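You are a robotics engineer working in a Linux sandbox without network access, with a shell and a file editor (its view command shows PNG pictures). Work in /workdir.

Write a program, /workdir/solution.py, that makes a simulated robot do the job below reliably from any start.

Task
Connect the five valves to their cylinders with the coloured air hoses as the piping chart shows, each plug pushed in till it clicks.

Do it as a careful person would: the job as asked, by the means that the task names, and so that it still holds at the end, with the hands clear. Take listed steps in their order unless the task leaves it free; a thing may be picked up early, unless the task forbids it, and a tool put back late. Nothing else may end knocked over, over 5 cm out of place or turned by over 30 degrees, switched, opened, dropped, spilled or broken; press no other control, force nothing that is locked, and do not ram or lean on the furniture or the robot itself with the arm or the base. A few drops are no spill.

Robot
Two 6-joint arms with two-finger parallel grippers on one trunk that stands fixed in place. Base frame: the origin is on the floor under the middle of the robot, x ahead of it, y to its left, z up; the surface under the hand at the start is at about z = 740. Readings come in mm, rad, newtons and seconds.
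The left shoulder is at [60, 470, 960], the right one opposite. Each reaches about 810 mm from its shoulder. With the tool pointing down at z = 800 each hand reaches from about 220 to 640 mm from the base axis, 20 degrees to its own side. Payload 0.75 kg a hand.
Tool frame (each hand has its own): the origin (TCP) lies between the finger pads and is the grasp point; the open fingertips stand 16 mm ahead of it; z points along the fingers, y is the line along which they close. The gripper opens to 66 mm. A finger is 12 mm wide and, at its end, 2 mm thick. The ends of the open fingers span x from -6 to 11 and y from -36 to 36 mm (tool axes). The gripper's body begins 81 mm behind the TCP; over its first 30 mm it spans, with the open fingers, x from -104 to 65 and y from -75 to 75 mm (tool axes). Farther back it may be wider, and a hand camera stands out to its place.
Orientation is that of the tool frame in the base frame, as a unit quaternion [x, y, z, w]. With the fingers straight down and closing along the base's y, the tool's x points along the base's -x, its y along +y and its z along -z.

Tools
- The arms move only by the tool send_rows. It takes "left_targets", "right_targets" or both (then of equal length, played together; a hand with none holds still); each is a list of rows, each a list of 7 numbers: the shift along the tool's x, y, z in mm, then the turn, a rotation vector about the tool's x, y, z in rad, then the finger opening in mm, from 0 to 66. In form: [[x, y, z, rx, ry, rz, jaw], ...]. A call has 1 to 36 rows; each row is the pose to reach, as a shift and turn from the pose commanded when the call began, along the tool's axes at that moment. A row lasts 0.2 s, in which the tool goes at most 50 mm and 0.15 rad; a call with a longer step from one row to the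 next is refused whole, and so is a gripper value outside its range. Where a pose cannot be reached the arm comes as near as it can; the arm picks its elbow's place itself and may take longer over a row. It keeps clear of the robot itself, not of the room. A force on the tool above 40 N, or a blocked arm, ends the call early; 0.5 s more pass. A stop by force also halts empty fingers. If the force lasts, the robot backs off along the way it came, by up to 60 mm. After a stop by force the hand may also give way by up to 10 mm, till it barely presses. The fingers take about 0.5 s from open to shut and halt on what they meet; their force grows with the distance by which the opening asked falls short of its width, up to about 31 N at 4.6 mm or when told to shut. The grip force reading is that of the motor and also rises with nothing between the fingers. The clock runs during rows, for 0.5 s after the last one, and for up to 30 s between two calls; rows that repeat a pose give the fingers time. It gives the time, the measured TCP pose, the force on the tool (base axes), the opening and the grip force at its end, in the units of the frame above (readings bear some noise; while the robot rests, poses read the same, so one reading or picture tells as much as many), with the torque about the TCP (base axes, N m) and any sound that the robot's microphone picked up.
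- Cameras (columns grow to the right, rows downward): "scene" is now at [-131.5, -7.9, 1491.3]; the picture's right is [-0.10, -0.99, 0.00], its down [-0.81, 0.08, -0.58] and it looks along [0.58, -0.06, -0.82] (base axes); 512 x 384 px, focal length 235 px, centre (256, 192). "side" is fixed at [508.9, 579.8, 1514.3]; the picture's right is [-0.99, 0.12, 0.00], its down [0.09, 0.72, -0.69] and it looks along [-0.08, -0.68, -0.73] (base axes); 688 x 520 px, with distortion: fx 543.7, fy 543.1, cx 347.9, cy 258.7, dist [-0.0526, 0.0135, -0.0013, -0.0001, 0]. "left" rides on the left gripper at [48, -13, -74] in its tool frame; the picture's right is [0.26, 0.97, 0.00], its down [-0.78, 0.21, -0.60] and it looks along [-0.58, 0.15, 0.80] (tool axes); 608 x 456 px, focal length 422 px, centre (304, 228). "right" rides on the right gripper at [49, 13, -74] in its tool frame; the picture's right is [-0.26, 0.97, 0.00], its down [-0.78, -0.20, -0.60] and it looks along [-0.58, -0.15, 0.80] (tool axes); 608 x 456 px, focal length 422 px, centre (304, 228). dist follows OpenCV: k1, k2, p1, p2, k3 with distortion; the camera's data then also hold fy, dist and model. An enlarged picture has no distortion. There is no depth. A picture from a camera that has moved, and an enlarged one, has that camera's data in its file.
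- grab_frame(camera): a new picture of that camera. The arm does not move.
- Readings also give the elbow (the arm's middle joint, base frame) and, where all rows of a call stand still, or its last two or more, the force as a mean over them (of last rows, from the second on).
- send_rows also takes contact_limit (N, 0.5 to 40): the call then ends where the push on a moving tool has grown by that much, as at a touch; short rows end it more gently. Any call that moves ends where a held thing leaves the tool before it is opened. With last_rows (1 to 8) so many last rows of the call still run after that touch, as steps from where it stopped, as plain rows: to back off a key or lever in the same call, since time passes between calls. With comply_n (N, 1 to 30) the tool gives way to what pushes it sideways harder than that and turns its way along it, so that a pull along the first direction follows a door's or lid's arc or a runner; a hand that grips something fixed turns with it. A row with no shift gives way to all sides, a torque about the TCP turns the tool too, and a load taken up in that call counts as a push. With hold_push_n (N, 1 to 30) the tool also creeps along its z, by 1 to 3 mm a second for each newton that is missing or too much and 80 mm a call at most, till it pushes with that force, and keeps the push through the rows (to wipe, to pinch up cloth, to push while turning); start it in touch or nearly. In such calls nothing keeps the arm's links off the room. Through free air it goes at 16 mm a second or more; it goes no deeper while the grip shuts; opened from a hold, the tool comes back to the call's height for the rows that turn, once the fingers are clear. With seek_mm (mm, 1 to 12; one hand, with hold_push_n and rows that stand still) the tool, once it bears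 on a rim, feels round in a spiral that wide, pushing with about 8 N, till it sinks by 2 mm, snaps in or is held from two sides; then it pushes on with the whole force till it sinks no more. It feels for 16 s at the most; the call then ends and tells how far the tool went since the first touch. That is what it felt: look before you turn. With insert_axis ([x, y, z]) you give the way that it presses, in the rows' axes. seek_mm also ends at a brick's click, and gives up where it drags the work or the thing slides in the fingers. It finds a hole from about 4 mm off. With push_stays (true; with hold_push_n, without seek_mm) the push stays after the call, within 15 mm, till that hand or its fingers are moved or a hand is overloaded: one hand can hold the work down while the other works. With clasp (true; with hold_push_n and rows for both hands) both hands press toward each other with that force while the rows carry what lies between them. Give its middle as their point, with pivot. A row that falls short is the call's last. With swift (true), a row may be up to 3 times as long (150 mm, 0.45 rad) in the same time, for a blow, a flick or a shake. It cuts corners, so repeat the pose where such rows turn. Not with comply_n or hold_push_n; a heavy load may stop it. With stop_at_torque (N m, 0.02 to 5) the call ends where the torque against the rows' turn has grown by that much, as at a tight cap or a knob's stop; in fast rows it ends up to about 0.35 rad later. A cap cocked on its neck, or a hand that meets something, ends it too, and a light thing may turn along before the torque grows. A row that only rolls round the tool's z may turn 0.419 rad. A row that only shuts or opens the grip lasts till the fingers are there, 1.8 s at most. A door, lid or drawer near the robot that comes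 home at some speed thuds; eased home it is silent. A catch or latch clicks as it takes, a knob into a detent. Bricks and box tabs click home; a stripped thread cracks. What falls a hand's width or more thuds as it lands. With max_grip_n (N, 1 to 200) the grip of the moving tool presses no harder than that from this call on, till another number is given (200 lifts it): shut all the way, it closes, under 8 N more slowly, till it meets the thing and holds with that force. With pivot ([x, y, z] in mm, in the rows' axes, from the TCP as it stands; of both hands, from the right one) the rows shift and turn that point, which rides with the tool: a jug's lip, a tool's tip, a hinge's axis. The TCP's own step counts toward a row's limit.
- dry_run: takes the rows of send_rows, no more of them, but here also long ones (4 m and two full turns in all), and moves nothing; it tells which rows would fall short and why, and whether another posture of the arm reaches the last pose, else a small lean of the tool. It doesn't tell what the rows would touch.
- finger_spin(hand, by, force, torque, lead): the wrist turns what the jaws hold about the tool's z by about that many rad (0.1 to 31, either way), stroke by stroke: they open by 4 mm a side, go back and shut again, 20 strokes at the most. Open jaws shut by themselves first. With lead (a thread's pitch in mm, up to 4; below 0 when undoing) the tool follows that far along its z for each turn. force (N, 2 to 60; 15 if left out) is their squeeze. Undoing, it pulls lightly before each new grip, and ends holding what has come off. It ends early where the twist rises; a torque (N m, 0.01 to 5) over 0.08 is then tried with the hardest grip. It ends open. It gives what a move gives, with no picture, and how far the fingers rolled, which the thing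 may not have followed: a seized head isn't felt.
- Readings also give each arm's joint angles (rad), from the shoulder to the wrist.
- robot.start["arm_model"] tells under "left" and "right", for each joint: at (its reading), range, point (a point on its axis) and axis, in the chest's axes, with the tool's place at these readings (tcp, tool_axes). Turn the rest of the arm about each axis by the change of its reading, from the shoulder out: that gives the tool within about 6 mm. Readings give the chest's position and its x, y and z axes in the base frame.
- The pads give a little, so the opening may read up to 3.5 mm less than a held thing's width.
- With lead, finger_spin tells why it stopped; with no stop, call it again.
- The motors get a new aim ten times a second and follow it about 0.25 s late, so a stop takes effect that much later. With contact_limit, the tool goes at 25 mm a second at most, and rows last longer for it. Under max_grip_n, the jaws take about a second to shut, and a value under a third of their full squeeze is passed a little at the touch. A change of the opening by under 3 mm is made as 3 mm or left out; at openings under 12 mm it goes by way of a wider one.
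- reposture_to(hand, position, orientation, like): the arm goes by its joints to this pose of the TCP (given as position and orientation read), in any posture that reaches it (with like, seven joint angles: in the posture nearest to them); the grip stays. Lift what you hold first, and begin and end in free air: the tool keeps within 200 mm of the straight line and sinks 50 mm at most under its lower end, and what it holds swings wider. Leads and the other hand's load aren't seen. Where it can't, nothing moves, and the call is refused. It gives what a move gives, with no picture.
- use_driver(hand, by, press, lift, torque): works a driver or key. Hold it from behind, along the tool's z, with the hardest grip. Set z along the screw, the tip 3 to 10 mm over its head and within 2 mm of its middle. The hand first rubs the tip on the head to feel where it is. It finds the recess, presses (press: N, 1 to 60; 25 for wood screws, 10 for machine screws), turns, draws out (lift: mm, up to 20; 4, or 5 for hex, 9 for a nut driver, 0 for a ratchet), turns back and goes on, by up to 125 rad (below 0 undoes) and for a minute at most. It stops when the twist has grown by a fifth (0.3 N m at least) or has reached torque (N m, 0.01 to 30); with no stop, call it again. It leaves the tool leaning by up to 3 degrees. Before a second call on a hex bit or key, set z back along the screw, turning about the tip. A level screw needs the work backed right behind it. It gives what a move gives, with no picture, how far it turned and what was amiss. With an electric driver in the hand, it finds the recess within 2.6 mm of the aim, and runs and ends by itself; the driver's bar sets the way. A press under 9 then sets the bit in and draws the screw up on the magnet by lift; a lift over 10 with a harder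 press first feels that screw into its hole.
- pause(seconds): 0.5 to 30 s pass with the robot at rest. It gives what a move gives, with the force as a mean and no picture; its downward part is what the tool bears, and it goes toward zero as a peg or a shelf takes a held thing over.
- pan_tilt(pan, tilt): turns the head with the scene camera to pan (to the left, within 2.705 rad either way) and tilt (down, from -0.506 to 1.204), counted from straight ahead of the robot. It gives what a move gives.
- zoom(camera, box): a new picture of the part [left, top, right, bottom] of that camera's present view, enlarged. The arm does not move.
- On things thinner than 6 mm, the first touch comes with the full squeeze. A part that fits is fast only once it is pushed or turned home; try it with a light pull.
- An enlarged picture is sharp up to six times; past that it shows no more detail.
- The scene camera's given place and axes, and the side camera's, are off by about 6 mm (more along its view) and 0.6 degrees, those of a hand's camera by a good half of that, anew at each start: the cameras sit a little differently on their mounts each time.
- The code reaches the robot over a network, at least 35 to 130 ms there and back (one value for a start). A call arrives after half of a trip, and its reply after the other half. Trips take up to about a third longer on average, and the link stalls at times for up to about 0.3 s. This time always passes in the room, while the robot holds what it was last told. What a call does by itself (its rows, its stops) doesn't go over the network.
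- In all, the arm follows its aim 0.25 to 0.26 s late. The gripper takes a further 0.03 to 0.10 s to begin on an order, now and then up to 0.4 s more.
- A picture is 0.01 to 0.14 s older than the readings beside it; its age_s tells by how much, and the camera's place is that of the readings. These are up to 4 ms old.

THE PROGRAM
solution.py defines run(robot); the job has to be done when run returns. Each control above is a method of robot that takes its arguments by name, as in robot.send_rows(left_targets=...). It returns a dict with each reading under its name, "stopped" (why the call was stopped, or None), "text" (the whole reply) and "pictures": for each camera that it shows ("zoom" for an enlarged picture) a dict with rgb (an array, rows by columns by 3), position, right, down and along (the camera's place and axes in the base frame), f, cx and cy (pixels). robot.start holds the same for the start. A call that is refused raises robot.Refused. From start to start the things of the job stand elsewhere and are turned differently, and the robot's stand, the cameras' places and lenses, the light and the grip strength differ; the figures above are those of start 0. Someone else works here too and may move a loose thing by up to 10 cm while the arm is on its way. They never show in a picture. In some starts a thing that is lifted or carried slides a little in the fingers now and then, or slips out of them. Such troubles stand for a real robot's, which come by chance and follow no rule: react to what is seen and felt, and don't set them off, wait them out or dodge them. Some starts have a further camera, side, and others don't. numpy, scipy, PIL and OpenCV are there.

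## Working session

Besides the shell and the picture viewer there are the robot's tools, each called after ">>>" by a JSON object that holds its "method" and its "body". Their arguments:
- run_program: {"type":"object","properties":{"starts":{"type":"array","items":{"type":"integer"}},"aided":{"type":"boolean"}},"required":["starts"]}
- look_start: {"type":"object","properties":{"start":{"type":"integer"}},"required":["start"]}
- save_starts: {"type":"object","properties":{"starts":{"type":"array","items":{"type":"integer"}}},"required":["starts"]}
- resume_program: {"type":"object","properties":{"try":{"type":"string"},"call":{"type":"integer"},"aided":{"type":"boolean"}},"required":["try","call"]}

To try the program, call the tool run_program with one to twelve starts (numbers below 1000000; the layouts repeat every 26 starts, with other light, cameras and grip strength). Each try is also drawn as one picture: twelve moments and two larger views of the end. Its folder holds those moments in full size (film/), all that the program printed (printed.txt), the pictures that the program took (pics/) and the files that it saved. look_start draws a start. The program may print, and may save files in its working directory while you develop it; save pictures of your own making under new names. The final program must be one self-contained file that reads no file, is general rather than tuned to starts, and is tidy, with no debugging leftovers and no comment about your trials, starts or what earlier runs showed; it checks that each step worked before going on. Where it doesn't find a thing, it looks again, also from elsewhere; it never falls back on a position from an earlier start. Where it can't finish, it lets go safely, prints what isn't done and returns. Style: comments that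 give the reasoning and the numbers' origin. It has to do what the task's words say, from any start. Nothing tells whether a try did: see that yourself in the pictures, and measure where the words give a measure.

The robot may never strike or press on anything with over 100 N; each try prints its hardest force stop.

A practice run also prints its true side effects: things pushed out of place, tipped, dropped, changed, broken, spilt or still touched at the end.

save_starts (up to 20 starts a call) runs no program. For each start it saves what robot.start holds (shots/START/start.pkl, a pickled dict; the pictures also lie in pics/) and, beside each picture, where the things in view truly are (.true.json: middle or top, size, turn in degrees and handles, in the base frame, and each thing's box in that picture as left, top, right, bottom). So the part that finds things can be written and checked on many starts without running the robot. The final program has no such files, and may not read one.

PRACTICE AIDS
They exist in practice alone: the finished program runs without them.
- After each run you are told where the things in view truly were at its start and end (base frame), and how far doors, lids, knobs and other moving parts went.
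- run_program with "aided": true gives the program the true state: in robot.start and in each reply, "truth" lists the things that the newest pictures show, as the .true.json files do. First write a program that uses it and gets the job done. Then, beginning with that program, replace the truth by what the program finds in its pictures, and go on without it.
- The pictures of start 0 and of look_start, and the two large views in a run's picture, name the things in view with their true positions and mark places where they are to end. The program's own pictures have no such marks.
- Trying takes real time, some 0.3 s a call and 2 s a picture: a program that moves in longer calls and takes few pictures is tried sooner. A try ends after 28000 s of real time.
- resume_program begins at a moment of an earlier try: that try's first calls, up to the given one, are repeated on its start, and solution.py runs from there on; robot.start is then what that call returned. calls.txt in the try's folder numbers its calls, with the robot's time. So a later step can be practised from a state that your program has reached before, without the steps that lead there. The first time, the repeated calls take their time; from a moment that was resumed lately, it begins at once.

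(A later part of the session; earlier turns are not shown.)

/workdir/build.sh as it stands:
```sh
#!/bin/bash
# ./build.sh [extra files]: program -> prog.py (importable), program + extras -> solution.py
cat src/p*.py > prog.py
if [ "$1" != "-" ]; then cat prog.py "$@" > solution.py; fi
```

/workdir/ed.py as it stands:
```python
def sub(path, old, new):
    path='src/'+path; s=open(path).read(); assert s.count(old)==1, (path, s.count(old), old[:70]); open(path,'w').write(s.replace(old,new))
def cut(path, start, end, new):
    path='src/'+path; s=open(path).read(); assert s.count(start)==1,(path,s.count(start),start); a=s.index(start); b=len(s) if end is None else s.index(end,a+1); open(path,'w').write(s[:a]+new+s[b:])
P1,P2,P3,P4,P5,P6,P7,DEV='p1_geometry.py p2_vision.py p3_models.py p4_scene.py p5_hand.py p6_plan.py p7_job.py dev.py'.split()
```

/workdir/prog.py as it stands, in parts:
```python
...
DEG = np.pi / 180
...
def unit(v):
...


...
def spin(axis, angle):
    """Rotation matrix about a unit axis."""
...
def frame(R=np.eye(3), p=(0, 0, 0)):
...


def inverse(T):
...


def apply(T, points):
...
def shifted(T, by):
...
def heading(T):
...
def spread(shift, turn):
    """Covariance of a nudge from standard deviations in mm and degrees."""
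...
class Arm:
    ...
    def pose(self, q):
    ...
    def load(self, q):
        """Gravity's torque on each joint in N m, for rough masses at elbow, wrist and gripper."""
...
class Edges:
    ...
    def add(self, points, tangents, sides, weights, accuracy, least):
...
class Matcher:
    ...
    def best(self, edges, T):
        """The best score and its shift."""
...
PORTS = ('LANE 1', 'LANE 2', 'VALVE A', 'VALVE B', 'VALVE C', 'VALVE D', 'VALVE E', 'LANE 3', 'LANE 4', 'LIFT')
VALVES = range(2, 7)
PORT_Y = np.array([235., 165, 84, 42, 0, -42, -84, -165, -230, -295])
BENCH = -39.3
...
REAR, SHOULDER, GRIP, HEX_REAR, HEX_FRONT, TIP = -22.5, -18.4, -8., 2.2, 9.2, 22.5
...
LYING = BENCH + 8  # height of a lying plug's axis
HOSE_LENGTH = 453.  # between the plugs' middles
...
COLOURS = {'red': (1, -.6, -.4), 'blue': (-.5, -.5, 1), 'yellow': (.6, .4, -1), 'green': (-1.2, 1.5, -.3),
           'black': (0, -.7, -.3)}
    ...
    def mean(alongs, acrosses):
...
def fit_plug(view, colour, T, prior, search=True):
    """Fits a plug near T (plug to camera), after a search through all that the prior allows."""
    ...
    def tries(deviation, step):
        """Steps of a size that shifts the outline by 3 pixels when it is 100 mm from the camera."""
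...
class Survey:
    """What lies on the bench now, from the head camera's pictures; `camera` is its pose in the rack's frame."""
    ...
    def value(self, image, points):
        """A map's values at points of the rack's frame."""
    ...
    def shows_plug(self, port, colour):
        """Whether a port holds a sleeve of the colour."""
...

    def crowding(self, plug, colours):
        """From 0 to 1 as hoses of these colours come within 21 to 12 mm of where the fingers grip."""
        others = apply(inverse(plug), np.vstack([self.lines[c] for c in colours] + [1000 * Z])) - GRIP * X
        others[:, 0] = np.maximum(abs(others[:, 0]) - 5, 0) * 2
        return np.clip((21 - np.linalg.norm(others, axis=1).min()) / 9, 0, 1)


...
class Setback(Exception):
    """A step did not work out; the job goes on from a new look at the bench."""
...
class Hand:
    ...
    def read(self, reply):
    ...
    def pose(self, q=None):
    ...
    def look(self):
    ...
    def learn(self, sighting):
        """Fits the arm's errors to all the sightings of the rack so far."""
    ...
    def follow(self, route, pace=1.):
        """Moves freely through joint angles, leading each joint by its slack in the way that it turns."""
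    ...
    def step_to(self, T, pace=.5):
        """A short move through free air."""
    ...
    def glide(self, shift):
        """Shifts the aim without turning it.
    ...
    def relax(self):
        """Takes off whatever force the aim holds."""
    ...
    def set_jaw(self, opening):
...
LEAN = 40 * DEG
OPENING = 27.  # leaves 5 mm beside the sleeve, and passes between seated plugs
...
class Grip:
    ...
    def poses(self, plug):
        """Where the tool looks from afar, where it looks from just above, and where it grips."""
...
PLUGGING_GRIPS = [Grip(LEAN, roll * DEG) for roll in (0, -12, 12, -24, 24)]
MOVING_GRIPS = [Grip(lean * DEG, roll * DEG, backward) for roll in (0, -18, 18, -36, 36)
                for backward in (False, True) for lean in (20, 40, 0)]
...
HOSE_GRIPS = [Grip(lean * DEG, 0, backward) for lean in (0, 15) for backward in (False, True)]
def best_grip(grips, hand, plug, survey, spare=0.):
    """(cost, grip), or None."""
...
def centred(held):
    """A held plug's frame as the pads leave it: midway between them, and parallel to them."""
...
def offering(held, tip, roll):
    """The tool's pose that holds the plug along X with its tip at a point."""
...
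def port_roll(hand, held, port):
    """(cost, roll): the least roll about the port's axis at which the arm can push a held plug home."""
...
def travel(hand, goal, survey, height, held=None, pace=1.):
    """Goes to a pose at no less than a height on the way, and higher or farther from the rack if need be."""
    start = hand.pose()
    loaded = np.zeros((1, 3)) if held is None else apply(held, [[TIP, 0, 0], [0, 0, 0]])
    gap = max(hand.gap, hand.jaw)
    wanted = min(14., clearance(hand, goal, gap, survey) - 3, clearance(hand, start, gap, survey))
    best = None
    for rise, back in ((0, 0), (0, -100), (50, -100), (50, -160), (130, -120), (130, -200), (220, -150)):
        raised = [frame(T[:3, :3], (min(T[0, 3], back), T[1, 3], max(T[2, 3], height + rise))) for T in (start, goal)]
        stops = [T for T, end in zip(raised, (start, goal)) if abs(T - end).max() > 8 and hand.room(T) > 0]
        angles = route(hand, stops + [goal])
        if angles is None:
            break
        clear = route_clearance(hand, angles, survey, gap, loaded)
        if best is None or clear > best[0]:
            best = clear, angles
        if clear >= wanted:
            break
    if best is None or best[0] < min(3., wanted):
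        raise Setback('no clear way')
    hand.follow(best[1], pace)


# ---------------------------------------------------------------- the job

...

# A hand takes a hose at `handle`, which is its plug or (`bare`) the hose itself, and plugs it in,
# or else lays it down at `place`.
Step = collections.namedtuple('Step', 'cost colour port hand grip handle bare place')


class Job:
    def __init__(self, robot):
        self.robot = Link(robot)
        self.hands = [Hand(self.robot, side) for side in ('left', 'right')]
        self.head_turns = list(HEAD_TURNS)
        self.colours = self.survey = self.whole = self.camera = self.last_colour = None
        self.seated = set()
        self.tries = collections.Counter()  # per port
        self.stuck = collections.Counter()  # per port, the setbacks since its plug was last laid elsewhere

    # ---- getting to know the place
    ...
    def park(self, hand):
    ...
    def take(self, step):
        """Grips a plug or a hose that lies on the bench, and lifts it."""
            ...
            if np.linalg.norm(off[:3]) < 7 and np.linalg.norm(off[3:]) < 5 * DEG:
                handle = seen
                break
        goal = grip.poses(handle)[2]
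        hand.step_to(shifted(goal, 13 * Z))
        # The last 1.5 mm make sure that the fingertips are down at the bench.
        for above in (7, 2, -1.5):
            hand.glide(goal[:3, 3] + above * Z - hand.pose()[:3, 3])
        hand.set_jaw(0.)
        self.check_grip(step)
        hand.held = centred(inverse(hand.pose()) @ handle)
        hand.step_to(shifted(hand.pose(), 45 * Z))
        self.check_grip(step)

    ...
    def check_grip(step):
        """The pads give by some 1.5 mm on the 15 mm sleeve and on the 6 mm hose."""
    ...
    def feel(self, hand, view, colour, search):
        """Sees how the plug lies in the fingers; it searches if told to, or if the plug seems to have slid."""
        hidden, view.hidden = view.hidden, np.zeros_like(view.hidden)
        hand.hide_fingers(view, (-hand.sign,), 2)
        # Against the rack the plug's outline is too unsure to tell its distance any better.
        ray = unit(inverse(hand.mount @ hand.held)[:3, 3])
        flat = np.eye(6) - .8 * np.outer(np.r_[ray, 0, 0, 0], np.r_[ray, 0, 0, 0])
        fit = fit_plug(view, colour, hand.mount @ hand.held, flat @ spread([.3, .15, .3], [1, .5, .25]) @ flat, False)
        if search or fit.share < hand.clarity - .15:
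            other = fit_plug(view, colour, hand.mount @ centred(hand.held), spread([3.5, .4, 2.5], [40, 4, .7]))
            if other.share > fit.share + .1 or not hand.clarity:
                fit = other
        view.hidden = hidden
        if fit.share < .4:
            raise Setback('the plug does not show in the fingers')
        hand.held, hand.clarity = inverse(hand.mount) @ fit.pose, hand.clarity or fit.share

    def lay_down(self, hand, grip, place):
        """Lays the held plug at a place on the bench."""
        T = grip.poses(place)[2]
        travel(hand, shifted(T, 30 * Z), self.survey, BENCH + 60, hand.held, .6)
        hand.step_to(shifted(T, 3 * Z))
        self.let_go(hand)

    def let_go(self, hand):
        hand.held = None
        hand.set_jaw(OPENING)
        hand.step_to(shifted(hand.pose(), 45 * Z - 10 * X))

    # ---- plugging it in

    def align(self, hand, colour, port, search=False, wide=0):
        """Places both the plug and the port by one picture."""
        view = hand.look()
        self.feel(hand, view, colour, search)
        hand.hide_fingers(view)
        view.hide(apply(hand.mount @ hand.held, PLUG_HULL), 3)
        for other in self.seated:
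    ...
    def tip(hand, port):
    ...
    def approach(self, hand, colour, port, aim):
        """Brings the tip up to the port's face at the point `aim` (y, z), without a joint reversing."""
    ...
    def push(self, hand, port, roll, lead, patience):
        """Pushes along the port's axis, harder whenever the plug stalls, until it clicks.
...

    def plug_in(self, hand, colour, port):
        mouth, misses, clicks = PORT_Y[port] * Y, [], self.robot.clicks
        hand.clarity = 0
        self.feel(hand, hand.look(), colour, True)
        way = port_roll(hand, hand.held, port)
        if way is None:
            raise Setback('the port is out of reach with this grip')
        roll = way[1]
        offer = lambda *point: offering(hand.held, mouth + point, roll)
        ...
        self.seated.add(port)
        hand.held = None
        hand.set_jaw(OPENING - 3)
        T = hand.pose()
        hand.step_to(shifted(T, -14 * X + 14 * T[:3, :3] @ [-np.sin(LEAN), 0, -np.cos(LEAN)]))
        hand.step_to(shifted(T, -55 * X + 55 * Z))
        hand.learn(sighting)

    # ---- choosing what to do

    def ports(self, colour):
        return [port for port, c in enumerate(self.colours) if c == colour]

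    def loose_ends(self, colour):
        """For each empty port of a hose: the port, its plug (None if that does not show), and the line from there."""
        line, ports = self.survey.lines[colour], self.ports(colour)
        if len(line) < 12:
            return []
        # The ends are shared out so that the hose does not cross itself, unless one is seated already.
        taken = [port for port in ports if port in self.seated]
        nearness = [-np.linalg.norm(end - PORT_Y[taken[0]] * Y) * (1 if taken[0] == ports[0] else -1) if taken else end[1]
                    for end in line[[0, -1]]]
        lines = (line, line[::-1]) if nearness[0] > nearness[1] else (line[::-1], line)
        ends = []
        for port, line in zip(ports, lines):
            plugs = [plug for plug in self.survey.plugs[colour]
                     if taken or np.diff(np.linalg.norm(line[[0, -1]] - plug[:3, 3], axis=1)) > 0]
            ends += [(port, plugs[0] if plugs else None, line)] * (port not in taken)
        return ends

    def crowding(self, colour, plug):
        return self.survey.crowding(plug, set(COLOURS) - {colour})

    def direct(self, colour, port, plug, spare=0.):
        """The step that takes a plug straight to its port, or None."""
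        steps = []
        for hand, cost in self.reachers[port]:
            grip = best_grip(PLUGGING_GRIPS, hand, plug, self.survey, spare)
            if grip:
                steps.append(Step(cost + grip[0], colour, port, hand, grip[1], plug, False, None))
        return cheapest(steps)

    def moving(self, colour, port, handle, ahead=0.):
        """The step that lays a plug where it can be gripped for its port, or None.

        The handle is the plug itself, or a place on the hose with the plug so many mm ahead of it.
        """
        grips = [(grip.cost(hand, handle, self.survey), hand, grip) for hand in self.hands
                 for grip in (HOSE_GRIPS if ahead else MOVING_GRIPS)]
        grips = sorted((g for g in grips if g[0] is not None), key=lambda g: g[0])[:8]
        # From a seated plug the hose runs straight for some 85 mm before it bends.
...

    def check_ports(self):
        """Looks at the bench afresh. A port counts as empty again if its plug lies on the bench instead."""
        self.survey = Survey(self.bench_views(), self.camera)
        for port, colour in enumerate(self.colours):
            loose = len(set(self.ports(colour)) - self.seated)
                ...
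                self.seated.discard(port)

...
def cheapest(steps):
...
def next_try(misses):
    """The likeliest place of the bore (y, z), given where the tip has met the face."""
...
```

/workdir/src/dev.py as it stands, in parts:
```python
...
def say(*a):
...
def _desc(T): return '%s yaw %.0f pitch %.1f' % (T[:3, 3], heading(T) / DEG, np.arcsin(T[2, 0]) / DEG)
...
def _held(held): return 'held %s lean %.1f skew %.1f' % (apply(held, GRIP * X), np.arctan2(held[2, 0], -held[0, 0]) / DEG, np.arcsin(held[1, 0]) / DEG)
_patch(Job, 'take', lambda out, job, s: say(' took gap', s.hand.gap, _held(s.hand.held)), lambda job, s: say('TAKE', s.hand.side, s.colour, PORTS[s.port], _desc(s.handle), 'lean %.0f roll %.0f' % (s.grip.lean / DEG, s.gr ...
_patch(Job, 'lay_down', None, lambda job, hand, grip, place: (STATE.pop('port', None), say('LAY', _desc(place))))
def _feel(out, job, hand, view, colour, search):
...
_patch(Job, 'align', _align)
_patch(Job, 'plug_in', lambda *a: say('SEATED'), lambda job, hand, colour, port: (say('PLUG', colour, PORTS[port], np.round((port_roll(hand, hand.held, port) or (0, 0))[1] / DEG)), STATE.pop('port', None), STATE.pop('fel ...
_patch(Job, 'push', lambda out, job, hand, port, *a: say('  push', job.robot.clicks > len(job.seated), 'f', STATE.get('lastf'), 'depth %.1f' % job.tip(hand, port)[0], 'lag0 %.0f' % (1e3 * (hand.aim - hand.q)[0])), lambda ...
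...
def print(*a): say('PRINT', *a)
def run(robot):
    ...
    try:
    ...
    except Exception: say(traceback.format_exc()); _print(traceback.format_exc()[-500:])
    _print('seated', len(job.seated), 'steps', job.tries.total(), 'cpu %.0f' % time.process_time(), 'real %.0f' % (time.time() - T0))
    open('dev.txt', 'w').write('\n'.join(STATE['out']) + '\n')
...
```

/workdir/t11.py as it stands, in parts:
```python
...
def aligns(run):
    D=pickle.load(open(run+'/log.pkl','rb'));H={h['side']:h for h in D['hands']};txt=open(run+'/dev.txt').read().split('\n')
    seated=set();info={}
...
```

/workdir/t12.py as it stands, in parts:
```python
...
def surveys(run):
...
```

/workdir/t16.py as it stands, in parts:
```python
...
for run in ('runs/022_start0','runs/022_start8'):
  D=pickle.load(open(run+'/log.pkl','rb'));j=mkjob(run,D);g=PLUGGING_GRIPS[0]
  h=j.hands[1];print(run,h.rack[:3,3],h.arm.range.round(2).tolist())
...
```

View /workdir/v/a.png

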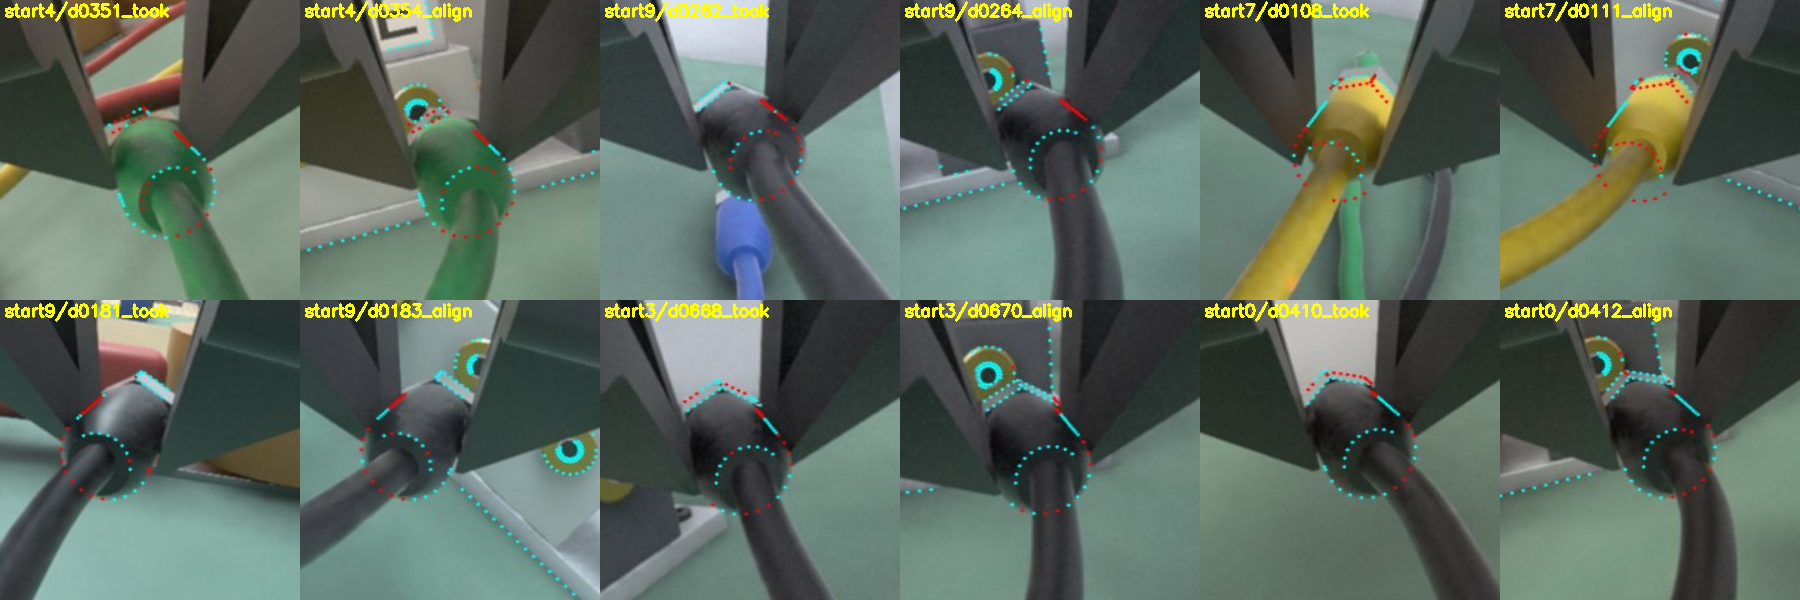

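```bash
cd /workdir && ls runs/022_start8 | grep -v "^d0"; cp -r src old/src_022; python3 - <<'EOF'
from ed import *
cut(P4,'    def crowding(self, plug, colours):',None,'''    def finger_room(self, plug, colours):
        """How near (mm) the middle lines of these hoses come to where the fingers grip a plug.

        Another plug counts as two hoses side by side, and the fingers are narrow along the plug.
        """
        flanks = np.mgrid[-18:19:6, -5:6:10, 0:1].reshape(3, -1).T
        others = [self.lines[c] for c in colours] + [apply(p, flanks) for c in colours for p in self.plugs[c]]
        others = apply(inverse(plug), np.vstack(others + [1000 * Z])) - GRIP * X
        others[:, 0] = np.maximum(abs(others[:, 0]) - 5, 0) * 2
        return np.linalg.norm(others, axis=1).min()
''')
sub(P6,'''    hand.follow(best[1], pace)
''','''    hand.follow(best[1], pace)
    if np.linalg.norm(hand.pose()[:3, 3] - goal[:3, 3]) > 25:  # a free arm arrives within 10 mm
        raise Setback('something holds the hand back')
''')
sub(P7,'''# A hand takes a hose at `handle`, which is its plug or (`bare`) the hose itself, and plugs it in,
# or else lays it down at `place`.
Step = collections.namedtuple('Step', 'cost colour port hand grip handle bare place')
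''','''HANG = 490.  # held this high, a hose's other plug hangs clear of all that lies on the bench

# A hand takes a hose at `handle`, which is its plug or (`bare`) the hose itself. It lays that down at
# `place`, or else plugs it in; if the other plug is loose, it first brings that to lie at `far`.
Step = collections.namedtuple('Step', 'cost colour port hand grip handle bare place far', defaults=(False, None, None))
''')
sub(P7,'''        self.colours = self.survey = self.whole = self.camera = self.last_colour = None
        self.seated = set()
        self.tries = collections.Counter()  # per port
        self.stuck = collections.Counter()  # per port, the setbacks since its plug was last laid elsewhere
''','''        self.colours = self.survey = self.whole = self.camera = None
        self.seated = set()
        self.history = []  # the steps so far that have not seated a plug
        self.reachers = {}  # per port, the hands that can serve it, with their costs
''')
sub(P7,'''        hand.set_jaw(0.)
        self.check_grip(step)
''','''        if hand.pose()[2, 3] - goal[2, 3] > 3.5:
            # A fingertip stands on something beside the plug; nearer the plug it slips down between the two.
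            hand.set_jaw(11. if step.bare else 19.)
            hand.glide(-4 * Z)
            if hand.pose()[2, 3] - goal[2, 3] > 4.5:
                raise Setback('something is in the way of a finger')
        hand.set_jaw(0.)
        self.check_grip(step)
''')
cut(P7,'    def lay_down(self, hand, grip, place):','    # ---- plugging it in','''    def lay_down(self, step, place):
        """Lays what the hand holds at a place on the bench."""
        hand, T = step.hand, step.grip.poses(place)[2]
        travel(hand, shifted(T, 30 * Z), self.survey, BENCH + 60, hand.held, .6)
        hand.step_to(shifted(T, 3 * Z))
        self.let_go(step)

    @staticmethod
    def let_go(step):
        step.hand.held = None
        step.hand.set_jaw(55. if step.bare else OPENING)  # a bent hose would stay wedged in a narrow gap
        step.hand.step_to(shifted(step.hand.pose(), 45 * Z - 10 * X))

    @staticmethod
    def dangling(held, point, height):
        """The tool's pose from which a hose hangs over a point; it droops some 70 mm behind the tip."""
        return offering(held, (min(point[0] + 100, -75), point[1], BENCH + height), 0)

    def pay_out(self, step):
        """Draws the hose up out of all the others, and lays it on top of them from `far` toward its port.

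        So its second plug comes to lie where it is easy to take, and no finished loop can trap it.
        """
        hand, start = step.hand, step.handle[:3, 3]
        ups = [self.dangling(hand.held, start - 60 * X, height) for height in np.arange(HANG, 100, -70)]
        tops = [T for T in ups if hand.room(T) > .1][:1] + [self.dangling(hand.held, step.far, HANG)]
        for T in tops:
            travel(hand, T, self.survey, BENCH + 110, hand.held, .5)
        # Going down as much as sideways lays the hose neither taut nor slack.
        corner = np.array([step.far[0], PORT_Y[step.port]])
        travel(hand, self.dangling(hand.held, corner, HANG - 30 - abs(corner[1] - step.far[1])),
               self.survey, BENCH + 75, hand.held, .4)

''')
cut(P7,'    def plug_in(self, hand, colour, port):','    # ---- choosing what to do','''    def insert(self, hand, colour, port, roll):
        """Offers the held plug to the port until it clicks, aiming a little differently after each miss."""
        mouth, misses, clicks = PORT_Y[port] * Y, [], self.robot.clicks
        offer = lambda *point: offering(hand.held, mouth + point, roll)
        travel(hand, offer(-62, 0, 2), self.survey, BENCH + 90, hand.held, .6)
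        sighting = self.align(hand, colour, port)
        if sighting is None:
            hand.step_to(offer(-70, 0, 20))
            sighting = self.align(hand, colour, port, wide=24)
        if sighting is None:
            raise Setback('the port does not show')
        for attempt in range(7):
            hand.step_to(offer(-45, 0, 0))
            lead, touch = self.approach(hand, colour, port, next_try(misses))
            with contextlib.suppress(Setback):
                self.push(hand, port, roll, lead, 5 + 6 * (attempt % 3 == 2))
            with contextlib.suppress(Setback):
                hand.relax()
            if self.robot.clicks > clicks:
                return sighting
            if self.tip(hand, port)[0] < 5.5:
                misses.append(touch)
            for back in (4, 10):
                hand.step_to(shifted(hand.pose(), -back * X))
            hand.step_to(offer(-62, 0, 2))
            self.align(hand, colour, port, True)
            self.check_hold(hand, colour, port)
        raise Setback('the plug does not go in')

    def check_hold(self, hand, colour, port):
        """A plug that shows badly, or sits at the very fingertips, is better taken anew than pushed.

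        Black shows less against the fingers, and each earlier step for the port lowers the demand.
        """
        excuse = .03 * sum(step.port == port for step in self.history) + .13 * (colour == 'black')
        if hand.clarity < .56 - excuse or apply(hand.held, GRIP * X) @ (np.sin(LEAN), 0, np.cos(LEAN)) > 16.5:
            raise Setback('the plug sits badly in the fingers')

    def plug_in(self, step):
        hand, colour, port, clicks = step.hand, step.colour, step.port, self.robot.clicks
        hand.clarity = 0
        self.feel(hand, hand.look(), colour, True)
        self.check_hold(hand, colour, port)
        way = port_roll(hand, hand.held, port)
        if way is None:
            raise Setback('the port is out of reach with this grip')
        if step.far is not None:
            self.pay_out(step)
        try:
            sighting = self.insert(hand, colour, port, way[1])
        finally:
            if self.robot.clicks > clicks:
                self.seated.add(port)
                hand.held = None
        hand.set_jaw(OPENING - 3)
        T = hand.pose()
        hand.step_to(shifted(T, -14 * X + 14 * T[:3, :3] @ [-np.sin(LEAN), 0, -np.cos(LEAN)]))
        hand.step_to(shifted(T, -55 * X + 55 * Z))
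        hand.learn(sighting)

''')
sub(P7,'''        if search or fit.share < hand.clarity - .15:
            other = fit_plug(view, colour, hand.mount @ centred(hand.held), spread([3.5, .4, 2.5], [40, 4, .7]))
            if other.share > fit.share + .1 or not hand.clarity:
                fit = other
''','''        if search or fit.share < hand.clarity - .15:
            other = fit_plug(view, colour, hand.mount @ centred(hand.held), spread([3.5, .4, 2.5], [40, 4, .7]))
            if other.share > fit.share + .1 or not hand.clarity:
                fit = other
            hand.clarity = fit.share
''')
sub(P7,'''        hand.held, hand.clarity = inverse(hand.mount) @ fit.pose, hand.clarity or fit.share
''','''        hand.held = inverse(hand.mount) @ fit.pose
''')
cut(P7,'    def ports(self, colour):','    def check_ports(self):','''    def ports(self, colour):
        return [port for port, c in enumerate(self.colours) if c == colour]

    def empty_ports(self, colour):
        """A hose's empty ports, its valve's first: the other end then lies out at the side, clear of the loops."""
        return sorted(set(self.ports(colour)) - self.seated, key=lambda port: port not in VALVES)

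    def loose_ends(self, colour):
        """For each loose end of a hose: its plug (None if that does not show) and the hose's line from there."""
        line = self.survey.lines[colour]
        lines = [line, line[::-1]] if len(line) > 12 else []
        for port in self.seated.intersection(self.ports(colour)):
            lines = sorted(lines, key=lambda line: -np.linalg.norm(line[0] - PORT_Y[port] * Y))[:1]
        plugs = [None] * len(lines)
        for plug in self.survey.plugs[colour][::-1] if lines else []:
            plugs[np.argmin([np.linalg.norm(line[0] - plug[:3, 3]) for line in lines])] = plug
        return list(zip(plugs, lines))

    def crowding(self, colour, plug, margin=0.):
        """From 0 to 1 as other hoses come from just outside the open fingers to touching the sleeve.

        A connected hose may hang in the air, where the head camera misplaces it by some 8 mm.
        """
        room = min(self.survey.finger_room(plug, [c]) - 8 * (not self.empty_ports(c)) for c in COLOURS if c != colour)
        return np.clip((21 + margin - room) / (9 + margin), 0, 1)

    def hands_for(self, port):
        """(cost, hand) for the hands that reach a port. Far from its shoulder an arm's weak waist gives way."""
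        ways = [(port_roll(hand, inverse(PLUGGING_GRIPS[0].tool), port), hand) for hand in self.hands]
        lever = lambda hand: abs(apply(hand.rack, PORT_Y[port] * Y)[1] - hand.arm.points[1, 1])
        return [(way[0] + max(0, lever(hand) - 450) / 4, hand) for way, hand in ways if way]

    def far_ends(self, colour, port, other):
        """(cost, hand, far) for each hand that can hang a hose up, with the best place for its second plug."""
        choices = []
        for cost, hand in self.hands_for(port):
            places = []
            for x, slack in itertools.product(range(-250, -119, 15), (0, 35)):
                # From its port a hose makes a quarter turn of about 120 mm radius, which saves it 50 mm.
                far = np.array([x, PORT_Y[port] + hand.sign * (HOSE_LENGTH + 50 - slack + x), LYING])
                plug = frame(spin(Z, hand.sign * 80 * DEG), far)
                free = self.survey.value(self.survey.foreign, far[None])[0]
                if free > 45 and hand.room(self.dangling(inverse(PLUGGING_GRIPS[0].tool), far, HANG)) > .1:
                    onward = self.direct(colour, other, plug, 8)
                    places.append((min(onward.cost if onward else 200, 200) + 2 * max(0, 85 - free) + slack / 3
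                                   + 60 * self.crowding(colour, plug, 35) + abs(x + 190) / 8, far))
            choices += [(cost + c / 2, hand, far) for c, far in sorted(places, key=lambda place: place[0])[:1]]
        return choices

    def direct(self, colour, port, plug, spare=0.):
        """The step that takes a plug straight to its port, or None."""
        steps = []
        for cost, hand, *far in self.reachers[port]:
            grip = best_grip(PLUGGING_GRIPS, hand, plug, self.survey, spare)
            if grip:
                steps.append(Step(cost + grip[0], colour, port, hand, grip[1], plug, False, None, *far))
        return cheapest(steps)

    def moving(self, colour, port, handle, ahead=0.):
        """The step that lays a plug where it can be gripped for its port, or None.

        The handle is the plug itself, or a place on the hose with the plug so many mm ahead of it.
        """
        grips = [(grip.cost(hand, handle, self.survey), hand, grip) for hand in self.hands
                 for grip in (HOSE_GRIPS if ahead else MOVING_GRIPS)]
        grips = sorted((g for g in grips if g[0] is not None), key=lambda g: g[0])[:8]
        # From a seated plug the hose runs straight for some 85 mm before it bends.
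        anchors = [(-90, PORT_Y[p], LYING) for p in self.ports(colour) if p in self.seated]
        reach, end = .88 * (HOSE_LENGTH - 85 - ahead), apply(handle, ahead * X)
        least_way = min(35 + 20 * sum(step.port == port for step in self.history), 100)
        places, turns = [], range(-25, 26, 25) if ahead else range(-150, 151, 25)
        for x, dy, turn in itertools.product(range(-115, -221, -26), range(-240, 241, 40), turns if grips else []):
            place = plug = frame(spin(Z, heading(handle) + turn * DEG), (x, handle[1, 3] + dy, LYING))
            shift = place[:3, 3] - handle[:3, 3]
            onward = shift @ handle[:3, 0]
            if ahead:  # what is ahead of the fingers is pushed, or else trails after them
                way = unit(end + max(0, onward) * handle[:3, 0] - place[:3, 3])
                plug = frame(spin(Z, np.arctan2(way[1], way[0])), place[:3, 3] + ahead * way)
            if (np.linalg.norm(shift) > least_way and abs(heading(plug)) < 115 * DEG
                    and self.survey.value(self.survey.foreign, plug[None, :3, 3]) > 60
                    and all(.45 * reach < np.linalg.norm(place[:3, 3] - anchor) < reach for anchor in anchors)):
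                # Turning is dear, since the hose springs most of the way back; and pushed, it buckles.
                cost = np.linalg.norm(shift) / 4 + abs(turn) + max(0, -onward) / 4
                places.append((cost + 100 * self.crowding(colour, plug, 12), place, plug))
        easiest = min((reacher[0] for reacher in self.reachers[port]), default=0)
        for cost, place, plug in sorted(places, key=lambda p: p[0])[:120]:
            then = self.direct(colour, port, plug, 8)
            if then and then.cost < easiest + 40:
                for grip_cost, hand, grip in grips:
                    if grip.cost(hand, place, self.survey) is not None:
                        return Step(then.cost + 40 + cost / 2 + grip_cost, colour, port, hand, grip, handle, ahead > 0, place)
        return None

    def tugging(self, colour, port, line):
        """The step that frees a plug by its hose: from under others, off the rack or up over the bench's edge."""
        hidden = np.clip(HOSE_LENGTH - 5 * len(line), 0, 180)
        handles = []
        for i in range(10, min(len(line) - 25, 50), 3):
            way = line[i - 3] - line[i + 3]
            handle = frame(spin(Z, np.arctan2(way[1], way[0])), line[i]) @ frame(p=-GRIP * X)
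            # Near the rack a hose may hang in the air, where the head camera misplaces it.
            cost = i + 150 * self.crowding(colour, handle, 5) + max(0, line[i, 0] + 60)
            handles.append((cost + self.repeats(colour, handle, True), handle, 5 * i + hidden))
        handles = [h for h in sorted(handles, key=lambda h: h[0])
                   if any(best_grip(HOSE_GRIPS, hand, h[1], self.survey) for hand in self.hands)]
        for cost, handle, ahead in handles[:4]:
            step = self.moving(colour, port, handle, ahead)
            if step:
                return step._replace(cost=step.cost + cost + 40)
        return None

    def repeats(self, colour, handle, moves):
        """What it costs to grip a hose where a step of the same kind has gripped it before."""
        return sum(55 for step in self.history if step.colour == colour and (step.place is not None) == moves
                   and np.linalg.norm(step.handle[:3, 3] - handle[:3, 3]) < 25)

    def step_for(self, colour):
        """The cheapest way to get on with a hose; the roundabout ways are worked out only if they can win."""
        port, ends = self.empty_ports(colour)[0], self.loose_ends(colour)
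        plugs, steps = [plug for plug, _ in ends if plug is not None], []
        for way, least, weight in ((self.direct, 0, 130), (self.moving, 40, 70)):
            for plug in plugs:
                extra = weight * self.crowding(colour, plug) + self.repeats(colour, plug, least > 0)
                if not any(step.cost < least + extra for step in steps) and (step := way(colour, port, plug)):
                    steps.append(step._replace(cost=step.cost + extra))
        if not any(step.cost < 110 for step in steps):
            steps += [self.tugging(colour, port, line) for _, line in ends]
        return cheapest(steps)

    def next_step(self):
        """The next step: a hose that is begun is finished, or else the easiest one is begun.

        Among equals the one nearest the rack comes first, since the others' loops would cover its plugs.
        """
        steps = []
        for colour in COLOURS:
            empty = self.empty_ports(colour)
            if empty:
                self.reachers[empty[-1]] = self.hands_for(empty[-1])
                if len(empty) == 2:
                    self.reachers[empty[0]] = self.far_ends(colour, *empty)
                step = self.step_for(colour)
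                if step:
                    earlier = [other for other in self.history if other.port == step.port]
                    begun = len(empty) == 1 or any(other.colour == colour for other in self.history[-1:])
                    order = -self.survey.lines[colour][:, 0].mean() / 2 - 200 * begun + 50 * max(0, len(earlier) - 2)
                    steps.append(step._replace(cost=step.cost + order))
        return cheapest(steps)

    # ---- doing it

    def recover(self, step):
        """After a setback: takes the force off, and lays down what the hand holds.

        It goes back to where it was taken, unless the hose has been paid out; then it lies on in line with that.
        """
        hand, mouth = step.hand, PORT_Y[step.port] * Y
        with contextlib.suppress(Setback):
            hand.relax()
        if hand.held is not None and hand.gap > 2:
            places = [step.handle]
            if np.linalg.norm(self.tip(hand, step.port)) < 90:
                with contextlib.suppress(Setback):
                    hand.step_to(shifted(hand.pose(), -20 * X))
                if step.far is not None:
                    places = sorted((frame(spin(Z, -hand.sign * turn * DEG), mouth + (x, hand.sign * dy, LYING))
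                                     for turn in (70, 35) for x in (-150, -190, -120) for dy in (0, 40, -40)),
                                    key=lambda place: self.crowding(step.colour, place, 10)) + places
            for place in [p for p in places if step.grip.cost(hand, p, self.survey, -4) is not None][:2]:
                with contextlib.suppress(Setback):
                    return self.lay_down(step, place)
        with contextlib.suppress(Setback):
            self.let_go(step)

    def carry_out(self, step):
        try:
            self.take(step)
            if step.place is None:
                self.plug_in(step)
            else:
                self.lay_down(step, step.place)
        except (Setback, np.linalg.LinAlgError) as setback:
            print('Setback with the %s hose for %s: %s' % (step.colour, PORTS[step.port], setback))
            self.recover(step)
        if step.port not in self.seated:
            self.history.append(step)
        self.park(step.hand)

''')
sub(DEV,"lambda job, hand, grip, place: (STATE.pop('port', None), say('LAY', _desc(place))))","lambda job, s, place: (STATE.pop('port', None), say('LAY', _desc(place))))")
sub(DEV,"lambda job, hand, colour, port: (say('PLUG', colour, PORTS[port], np.round((port_roll(hand, hand.held, port) or (0, 0))[1] / DEG)), STATE","lambda job, s: (say('PLUG', s.colour, PORTS[s.port], np.round((port_roll(s.hand, s.hand.held, s.port) or (0, 0))[1] / DEG), 'far', s.far), STATE")
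sub(DEV,"'crowd %.2f' % job.crowding(s.colour, s.handle)))","'crowd %.2f cost %.0f' % (job.crowding(s.colour, s.handle), s.cost)) or STATE.update(k=STATE['k'] + 1))")
sub(DEV,"job.tries.total()","STATE['k']")
open('src/dev.py','a').write('''_old_travel = travel
def travel(hand, goal, survey, height, held=None, pace=1.):
    _old_travel(hand, goal, survey, height, held, pace)
    if held is not None: say('  carried', (hand.pose() @ held)[:3, 3], 'err', hand.pose()[:3, 3] - goal[:3, 3], 'F', np.array(hand.reply[hand.side + '_wrist_force']))
''')
EOF
./build.sh src/dev.py; cat > t13.py <<'EOF'
from t12 import *
import sys,prog
def mkjob(run,D):
    class R: start=pickle.load(open('shots/%d/start.pkl'%(int(run.split('start')[1])%26),'rb'));Refused=Exception
    j=Job(R);j.colours=D['colours']
    for h,d in zip(j.hands,D['hands']): h.rack,h.mount,h.errors=d['rack'],d['mount'],d['errors']
    return j
def desc(s):
    d=lambda T:'%s %.0f'%(np.round(T[:2,3]),heading(T)/DEG)
    return s and '%s %s %s cost %.0f %s lean %.0f roll %.0f %s %s %s'%(s.colour,PORTS[s.port],s.hand.side,s.cost,d(s.handle),s.grip.lean/DEG,s.grip.roll/DEG,'back'*s.grip.backward,'BARE'*bool(s.bare),('' if s.far is None else 'far %s'%s.far[:2]) if s.place is None else '-> '+d(s.place))
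def setup(run,n,views,cam,D):
    j=mkjob(run,D);j.survey=S=Survey(views,cam);j.seated={p for p,c in enumerate(D['colours']) if S.shows_plug(p,c)}
    for p in list(j.seated):
        l=S.lines[D['colours'][p]]
        if not len(l) or np.linalg.norm(l[[0,-1],:2]-(0,PORT_Y[p]),axis=1).min()>35: j.seated.discard(p)
    return j
if __name__=='__main__':
    run=sys.argv[1];want=list(map(int,sys.argv[2:]))
    for n,views,cam,D in surveys(run):
        if want and n not in want: continue
        j=setup(run,n,views,cam,D)
        t=time.time();s=j.next_step();print(n,desc(s),'%.1fs'%(time.time()-t))
        if want:
            for c in COLOURS:
                if j.empty_ports(c): print('     ',desc(j.step_for(c)),'|',[(round(r[0]),r[1].side) for r in j.reachers[j.empty_ports(c)[0]]])
EOF
for s in 0 3 5 9; do python3 t13.py runs/022_start$s 31; done
```

```text
calls.txt
dev.txt
film
film.png
log.pkl
pics
printed.txt
solution.py
31 black VALVE D right cost 92 [-212.  102.] 97 lean 40 roll 0   far [-190. -355.] 2.9s
      red VALVE A left cost 77 [-143.  108.] 100 lean 0 roll 0   -> [-167.  228.] 100 | [(8, 'left'), (126, 'right')]
      blue VALVE B right cost 25 [-242. -185.] -92 lean 40 roll 0   far [-205. -256.] | [(103, 'left'), (25, 'right')]
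      yellow VALVE C left cost 126 [-33. 164.] 89 lean 0 roll 36 back  -> [-141.  244.] 89 | [(28, 'left'), (101, 'right')]
      green VALVE E left cost 81 [-81. 226.] 94 lean 40 roll 0 back  -> [-193.  186.] 94 | [(0, 'right')]
      black VALVE D right cost 4 [-212.  102.] 97 lean 40 roll 0   far [-190. -355.] | [(118, 'left'), (4, 'right')]
31 green VALVE E right cost 48 [-140. -294.] -99 lean 40 roll 0   far [-175. -412.] 1.4s
      red VALVE A left cost 35 [-117.  281.] 92 lean 40 roll -12   far [-220.  332.] | [(19, 'left'), (134, 'right')]
      blue VALVE B right cost 0 [-236.  101.] 96 lean 40 roll 0   far [-190. -271.] | [(85, 'left'), (0, 'right')]
      yellow VALVE C right cost 83 [ -59. -141.] -93 lean 40 roll 24   far [-130. -373.] | [(76, 'left'), (45, 'right')]
      green VALVE E right cost 5 [-140. -294.] -99 lean 40 roll 0   far [-175. -412.] | [(5, 'right')]
      black VALVE D right cost 9 [-196.  174.] 105 lean 40 roll 0   far [-145. -400.] | [(9, 'right')]
31 green VALVE E right cost 71 [-140. -237.] -90 lean 40 roll 0   far [-190. -397.] 1.6s
      red VALVE A left cost 94 [-114.  121.] 92 lean 0 roll 0   -> [-115.  281.] 92 | [(13, 'left'), (119, 'right')]
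      blue VALVE B right cost 38 [-189.  272.] 92 lean 40 roll -12   far [-190. -271.] | [(76, 'left'), (6, 'right')]
      yellow VALVE C right cost 43 [ -81. -293.] -89 lean 40 roll 0   far [-190. -313.] | [(72, 'left'), (37, 'right')]
      green VALVE E right cost 4 [-140. -237.] -90 lean 40 roll 0   far [-190. -397.] | [(4, 'right')]
      black VALVE D right cost 17 [-31.  23.] 24 lean 40 roll 0   far [-190. -355.] | [(8, 'right')]
31 green VALVE E right cost 59 [-142. -258.] -101 lean 40 roll 0   far [-190. -397.] 2.3s
      red VALVE A left cost 9 [-191.  244.] 94 lean 40 roll 0   far [-220.  332.] | [(9, 'left'), (121, 'right')]
      blue VALVE B right cost 28 [-263.  167.] 93 lean 40 roll 12   far [-205. -256.] | [(106, 'left'), (16, 'right')]
      yellow VALVE C left cost 133 [-31. 202.] 90 lean 0 roll 36 back  -> [-167.  322.] 90 | [(29, 'left'), (101, 'right')]
      green VALVE E right cost 0 [-142. -258.] -101 lean 40 roll 0   far [-190. -397.] | [(0, 'right')]
      black VALVE D left cost 87 [-115.  320.] 84 lean 20 roll 0   -> [-219.  200.] 84 | [(91, 'left'), (4, 'right')]
```

```bash
cd /workdir && python3 - <<'EOF'
import re,glob,pickle,numpy as np
from prog import *
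rows=[]
for r in sorted(glob.glob('runs/02[12]_start*')):
    D=pickle.load(open(r+'/log.pkl','rb'));L=open(r+'/dev.txt').read().split('\n')
    for i,l in enumerate(L):
        if 'TAKE' in l: side=l.split()[3]
        if 'PLUG' in l:
            port=[p for p in range(10) if PORTS[p] in l][0];h=D['hands'][side=='right'];lever=abs(apply(h['rack'],PORT_Y[port]*Y)[1]-(470 if side=='left' else -470))
        if '  push' in l or 'blocked' in l and 'STOPPED' in l:
            prev=[m for m in L[i-6:i] if '     tip' in m][-2:]
            ok='True' in l
            if ok or 'blocked' in l or 'f 20' in l: rows.append((lever,r[9:],side,PORTS[port],l.split('] ')[1][:48],prev[-1].split('lag')[1] if prev else ''))
rows.sort()
import collections
for lo,hi in ((0,300),(300,380),(380,420),(420,450),(450,480),(480,700)):
    print(lo,hi,collections.Counter(re.sub(r' depth.*','',x[4])[:30] for x in rows if lo<=x[0]<hi))
for x in rows:
    if x[0]>455 or 'blocked' in x[4]: print('%.0f'%x[0],*x[1:])
EOF
```

```text
0 300 Counter({'  push True f 17.0': 23, '  push True f 14.0': 13, '  push False f 20.0': 9, '  push True': 8, '  push True f 20.0': 7, '  push True f 11.0': 3})
300 380 Counter({'  push True f 14.0': 13, '  push True f 17.0': 10, '  push True f 5.0': 5, '  push True f 20.0': 4, '  push True': 4, '  push True f 11.0': 2})
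380 420 Counter({'  push True f 17.0': 6, '  push True f 5.0': 6, '  push True f 14.0': 4, '  push True': 3, '  push True f 11.0': 2, '  push True f 20.0': 1})
420 450 Counter({'  push True f 17.0': 9, '  push True f 14.0': 5, '  push True': 2})
450 480 Counter({'  push True f 14.0': 6, '  push True f 17.0': 2, 'STOPPED stopped in row 4 (righ': 1, 'STOPPED stopped in row 3 (righ': 1})
480 700 Counter({'STOPPED stopped in row 3 (righ': 5, '  push True f 17.0': 4, '  push True f 14.0': 3, '  push True': 2, 'STOPPED stopped in row 1 (righ': 1, 'STOPPED stopped in row 4 (righ': 1, 'STOPPED stopped in row 3 (left': 1})
471 start2 right VALVE B   push True f 17.0 depth 12.6 lag0 -123  [-123  -26  -19  -38    8    9]
471 start12 right VALVE A   push True f 14.0 depth 13.1 lag0 -108  [-108  -20  -30  -45    0    1]
471 start12 right VALVE A STOPPED stopped in row 4 (right hand): the arm w 
471 start5 right VALVE A   push True f 14.0 depth 13.3 lag0 -114  [-114  -32  -15  -40  -10   -4]
472 start6 right VALVE A   push True f 14.0 depth 12.5 lag0 -104  [-104  -21  -21  -39  -11    1]
472 start3 right VALVE A   push True f 14.0 depth 13.2 lag0 -103  [-103  -22  -20  -37    0    9]
472 start3 right VALVE A STOPPED stopped in row 3 (right hand): the arm w  [-130  -24  -15  -69  -18    4]
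477 start11 right VALVE B   push True f 17.0 depth 13.7 lag0 -127  [-127  -21  -39  -33    1  -15]
477 start8 right VALVE B   push True f 14.0 depth 13.6 lag0 -103  [-103  -31   -1  -54   -7   22]
479 start9 right VALVE B   push True f 14.0 depth 12.7 lag0 -103  [-103  -26  -21  -31    0   -2]
481 start4 right VALVE B   push True f 14.0 depth 13.6 lag0 -103  [-103  -22  -20  -47   -4    2]
484 start1 right VALVE B   push True  [-120  -28  -24  -46   -6    0]
486 start0 right VALVE B   push True f 14.0 depth 12.1 lag0 -102  [-102  -21  -19  -31    4   12]
487 start10 right VALVE B   push True f 17.0 depth 13.3 lag0 -130  [-130  -28  -20  -43   -2    0]
487 start10 right VALVE B STOPPED stopped in row 1 (right hand): the arm w  [-130  -28  -20  -43   -2    0]
491 start7 right VALVE B   push True f 17.0 depth 13.5 lag0 -123  [-123  -24  -29  -38    5   -2]
519 start11 right VALVE A STOPPED stopped in row 3 (right hand): the arm w  [-110  -22  -21  -32  -10    6]
519 start11 right VALVE A STOPPED stopped in row 3 (right hand): the arm w  [-116  -29   -1  -43  -18   20]
521 start9 right VALVE A STOPPED stopped in row 3 (right hand): the arm w 
521 start9 right VALVE A STOPPED stopped in row 4 (right hand): the arm w  [ 22 -29  -6   1  12  10]
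523 start4 right VALVE A   push True f 17.0 depth 13.4 lag0 -132  [-132  -25  -23  -42   11    8]
526 start1 right VALVE A   push True  [-125  -19  -30  -37    2    5]
526 start1 right VALVE A STOPPED stopped in row 3 (right hand): the arm w  [-108  -19  -27  -28   -9  -11]
529 start10 right VALVE A   push True f 14.0 depth 13.1 lag0 -109  [-109  -29   -4  -35  -12   15]
533 start7 right VALVE A   push True f 17.0 depth 14.1 lag0 -131  [-131  -31    0  -55  -13   24]
545 start9 left VALVE D STOPPED stopped in row 3 (left hand): the arm wa  [-118  -20  -22  -22    7    3]
552 start12 right LANE 2 STOPPED stopped in row 3 (right hand): the arm w  [-125  -18  -17  -33   -6    5]
```

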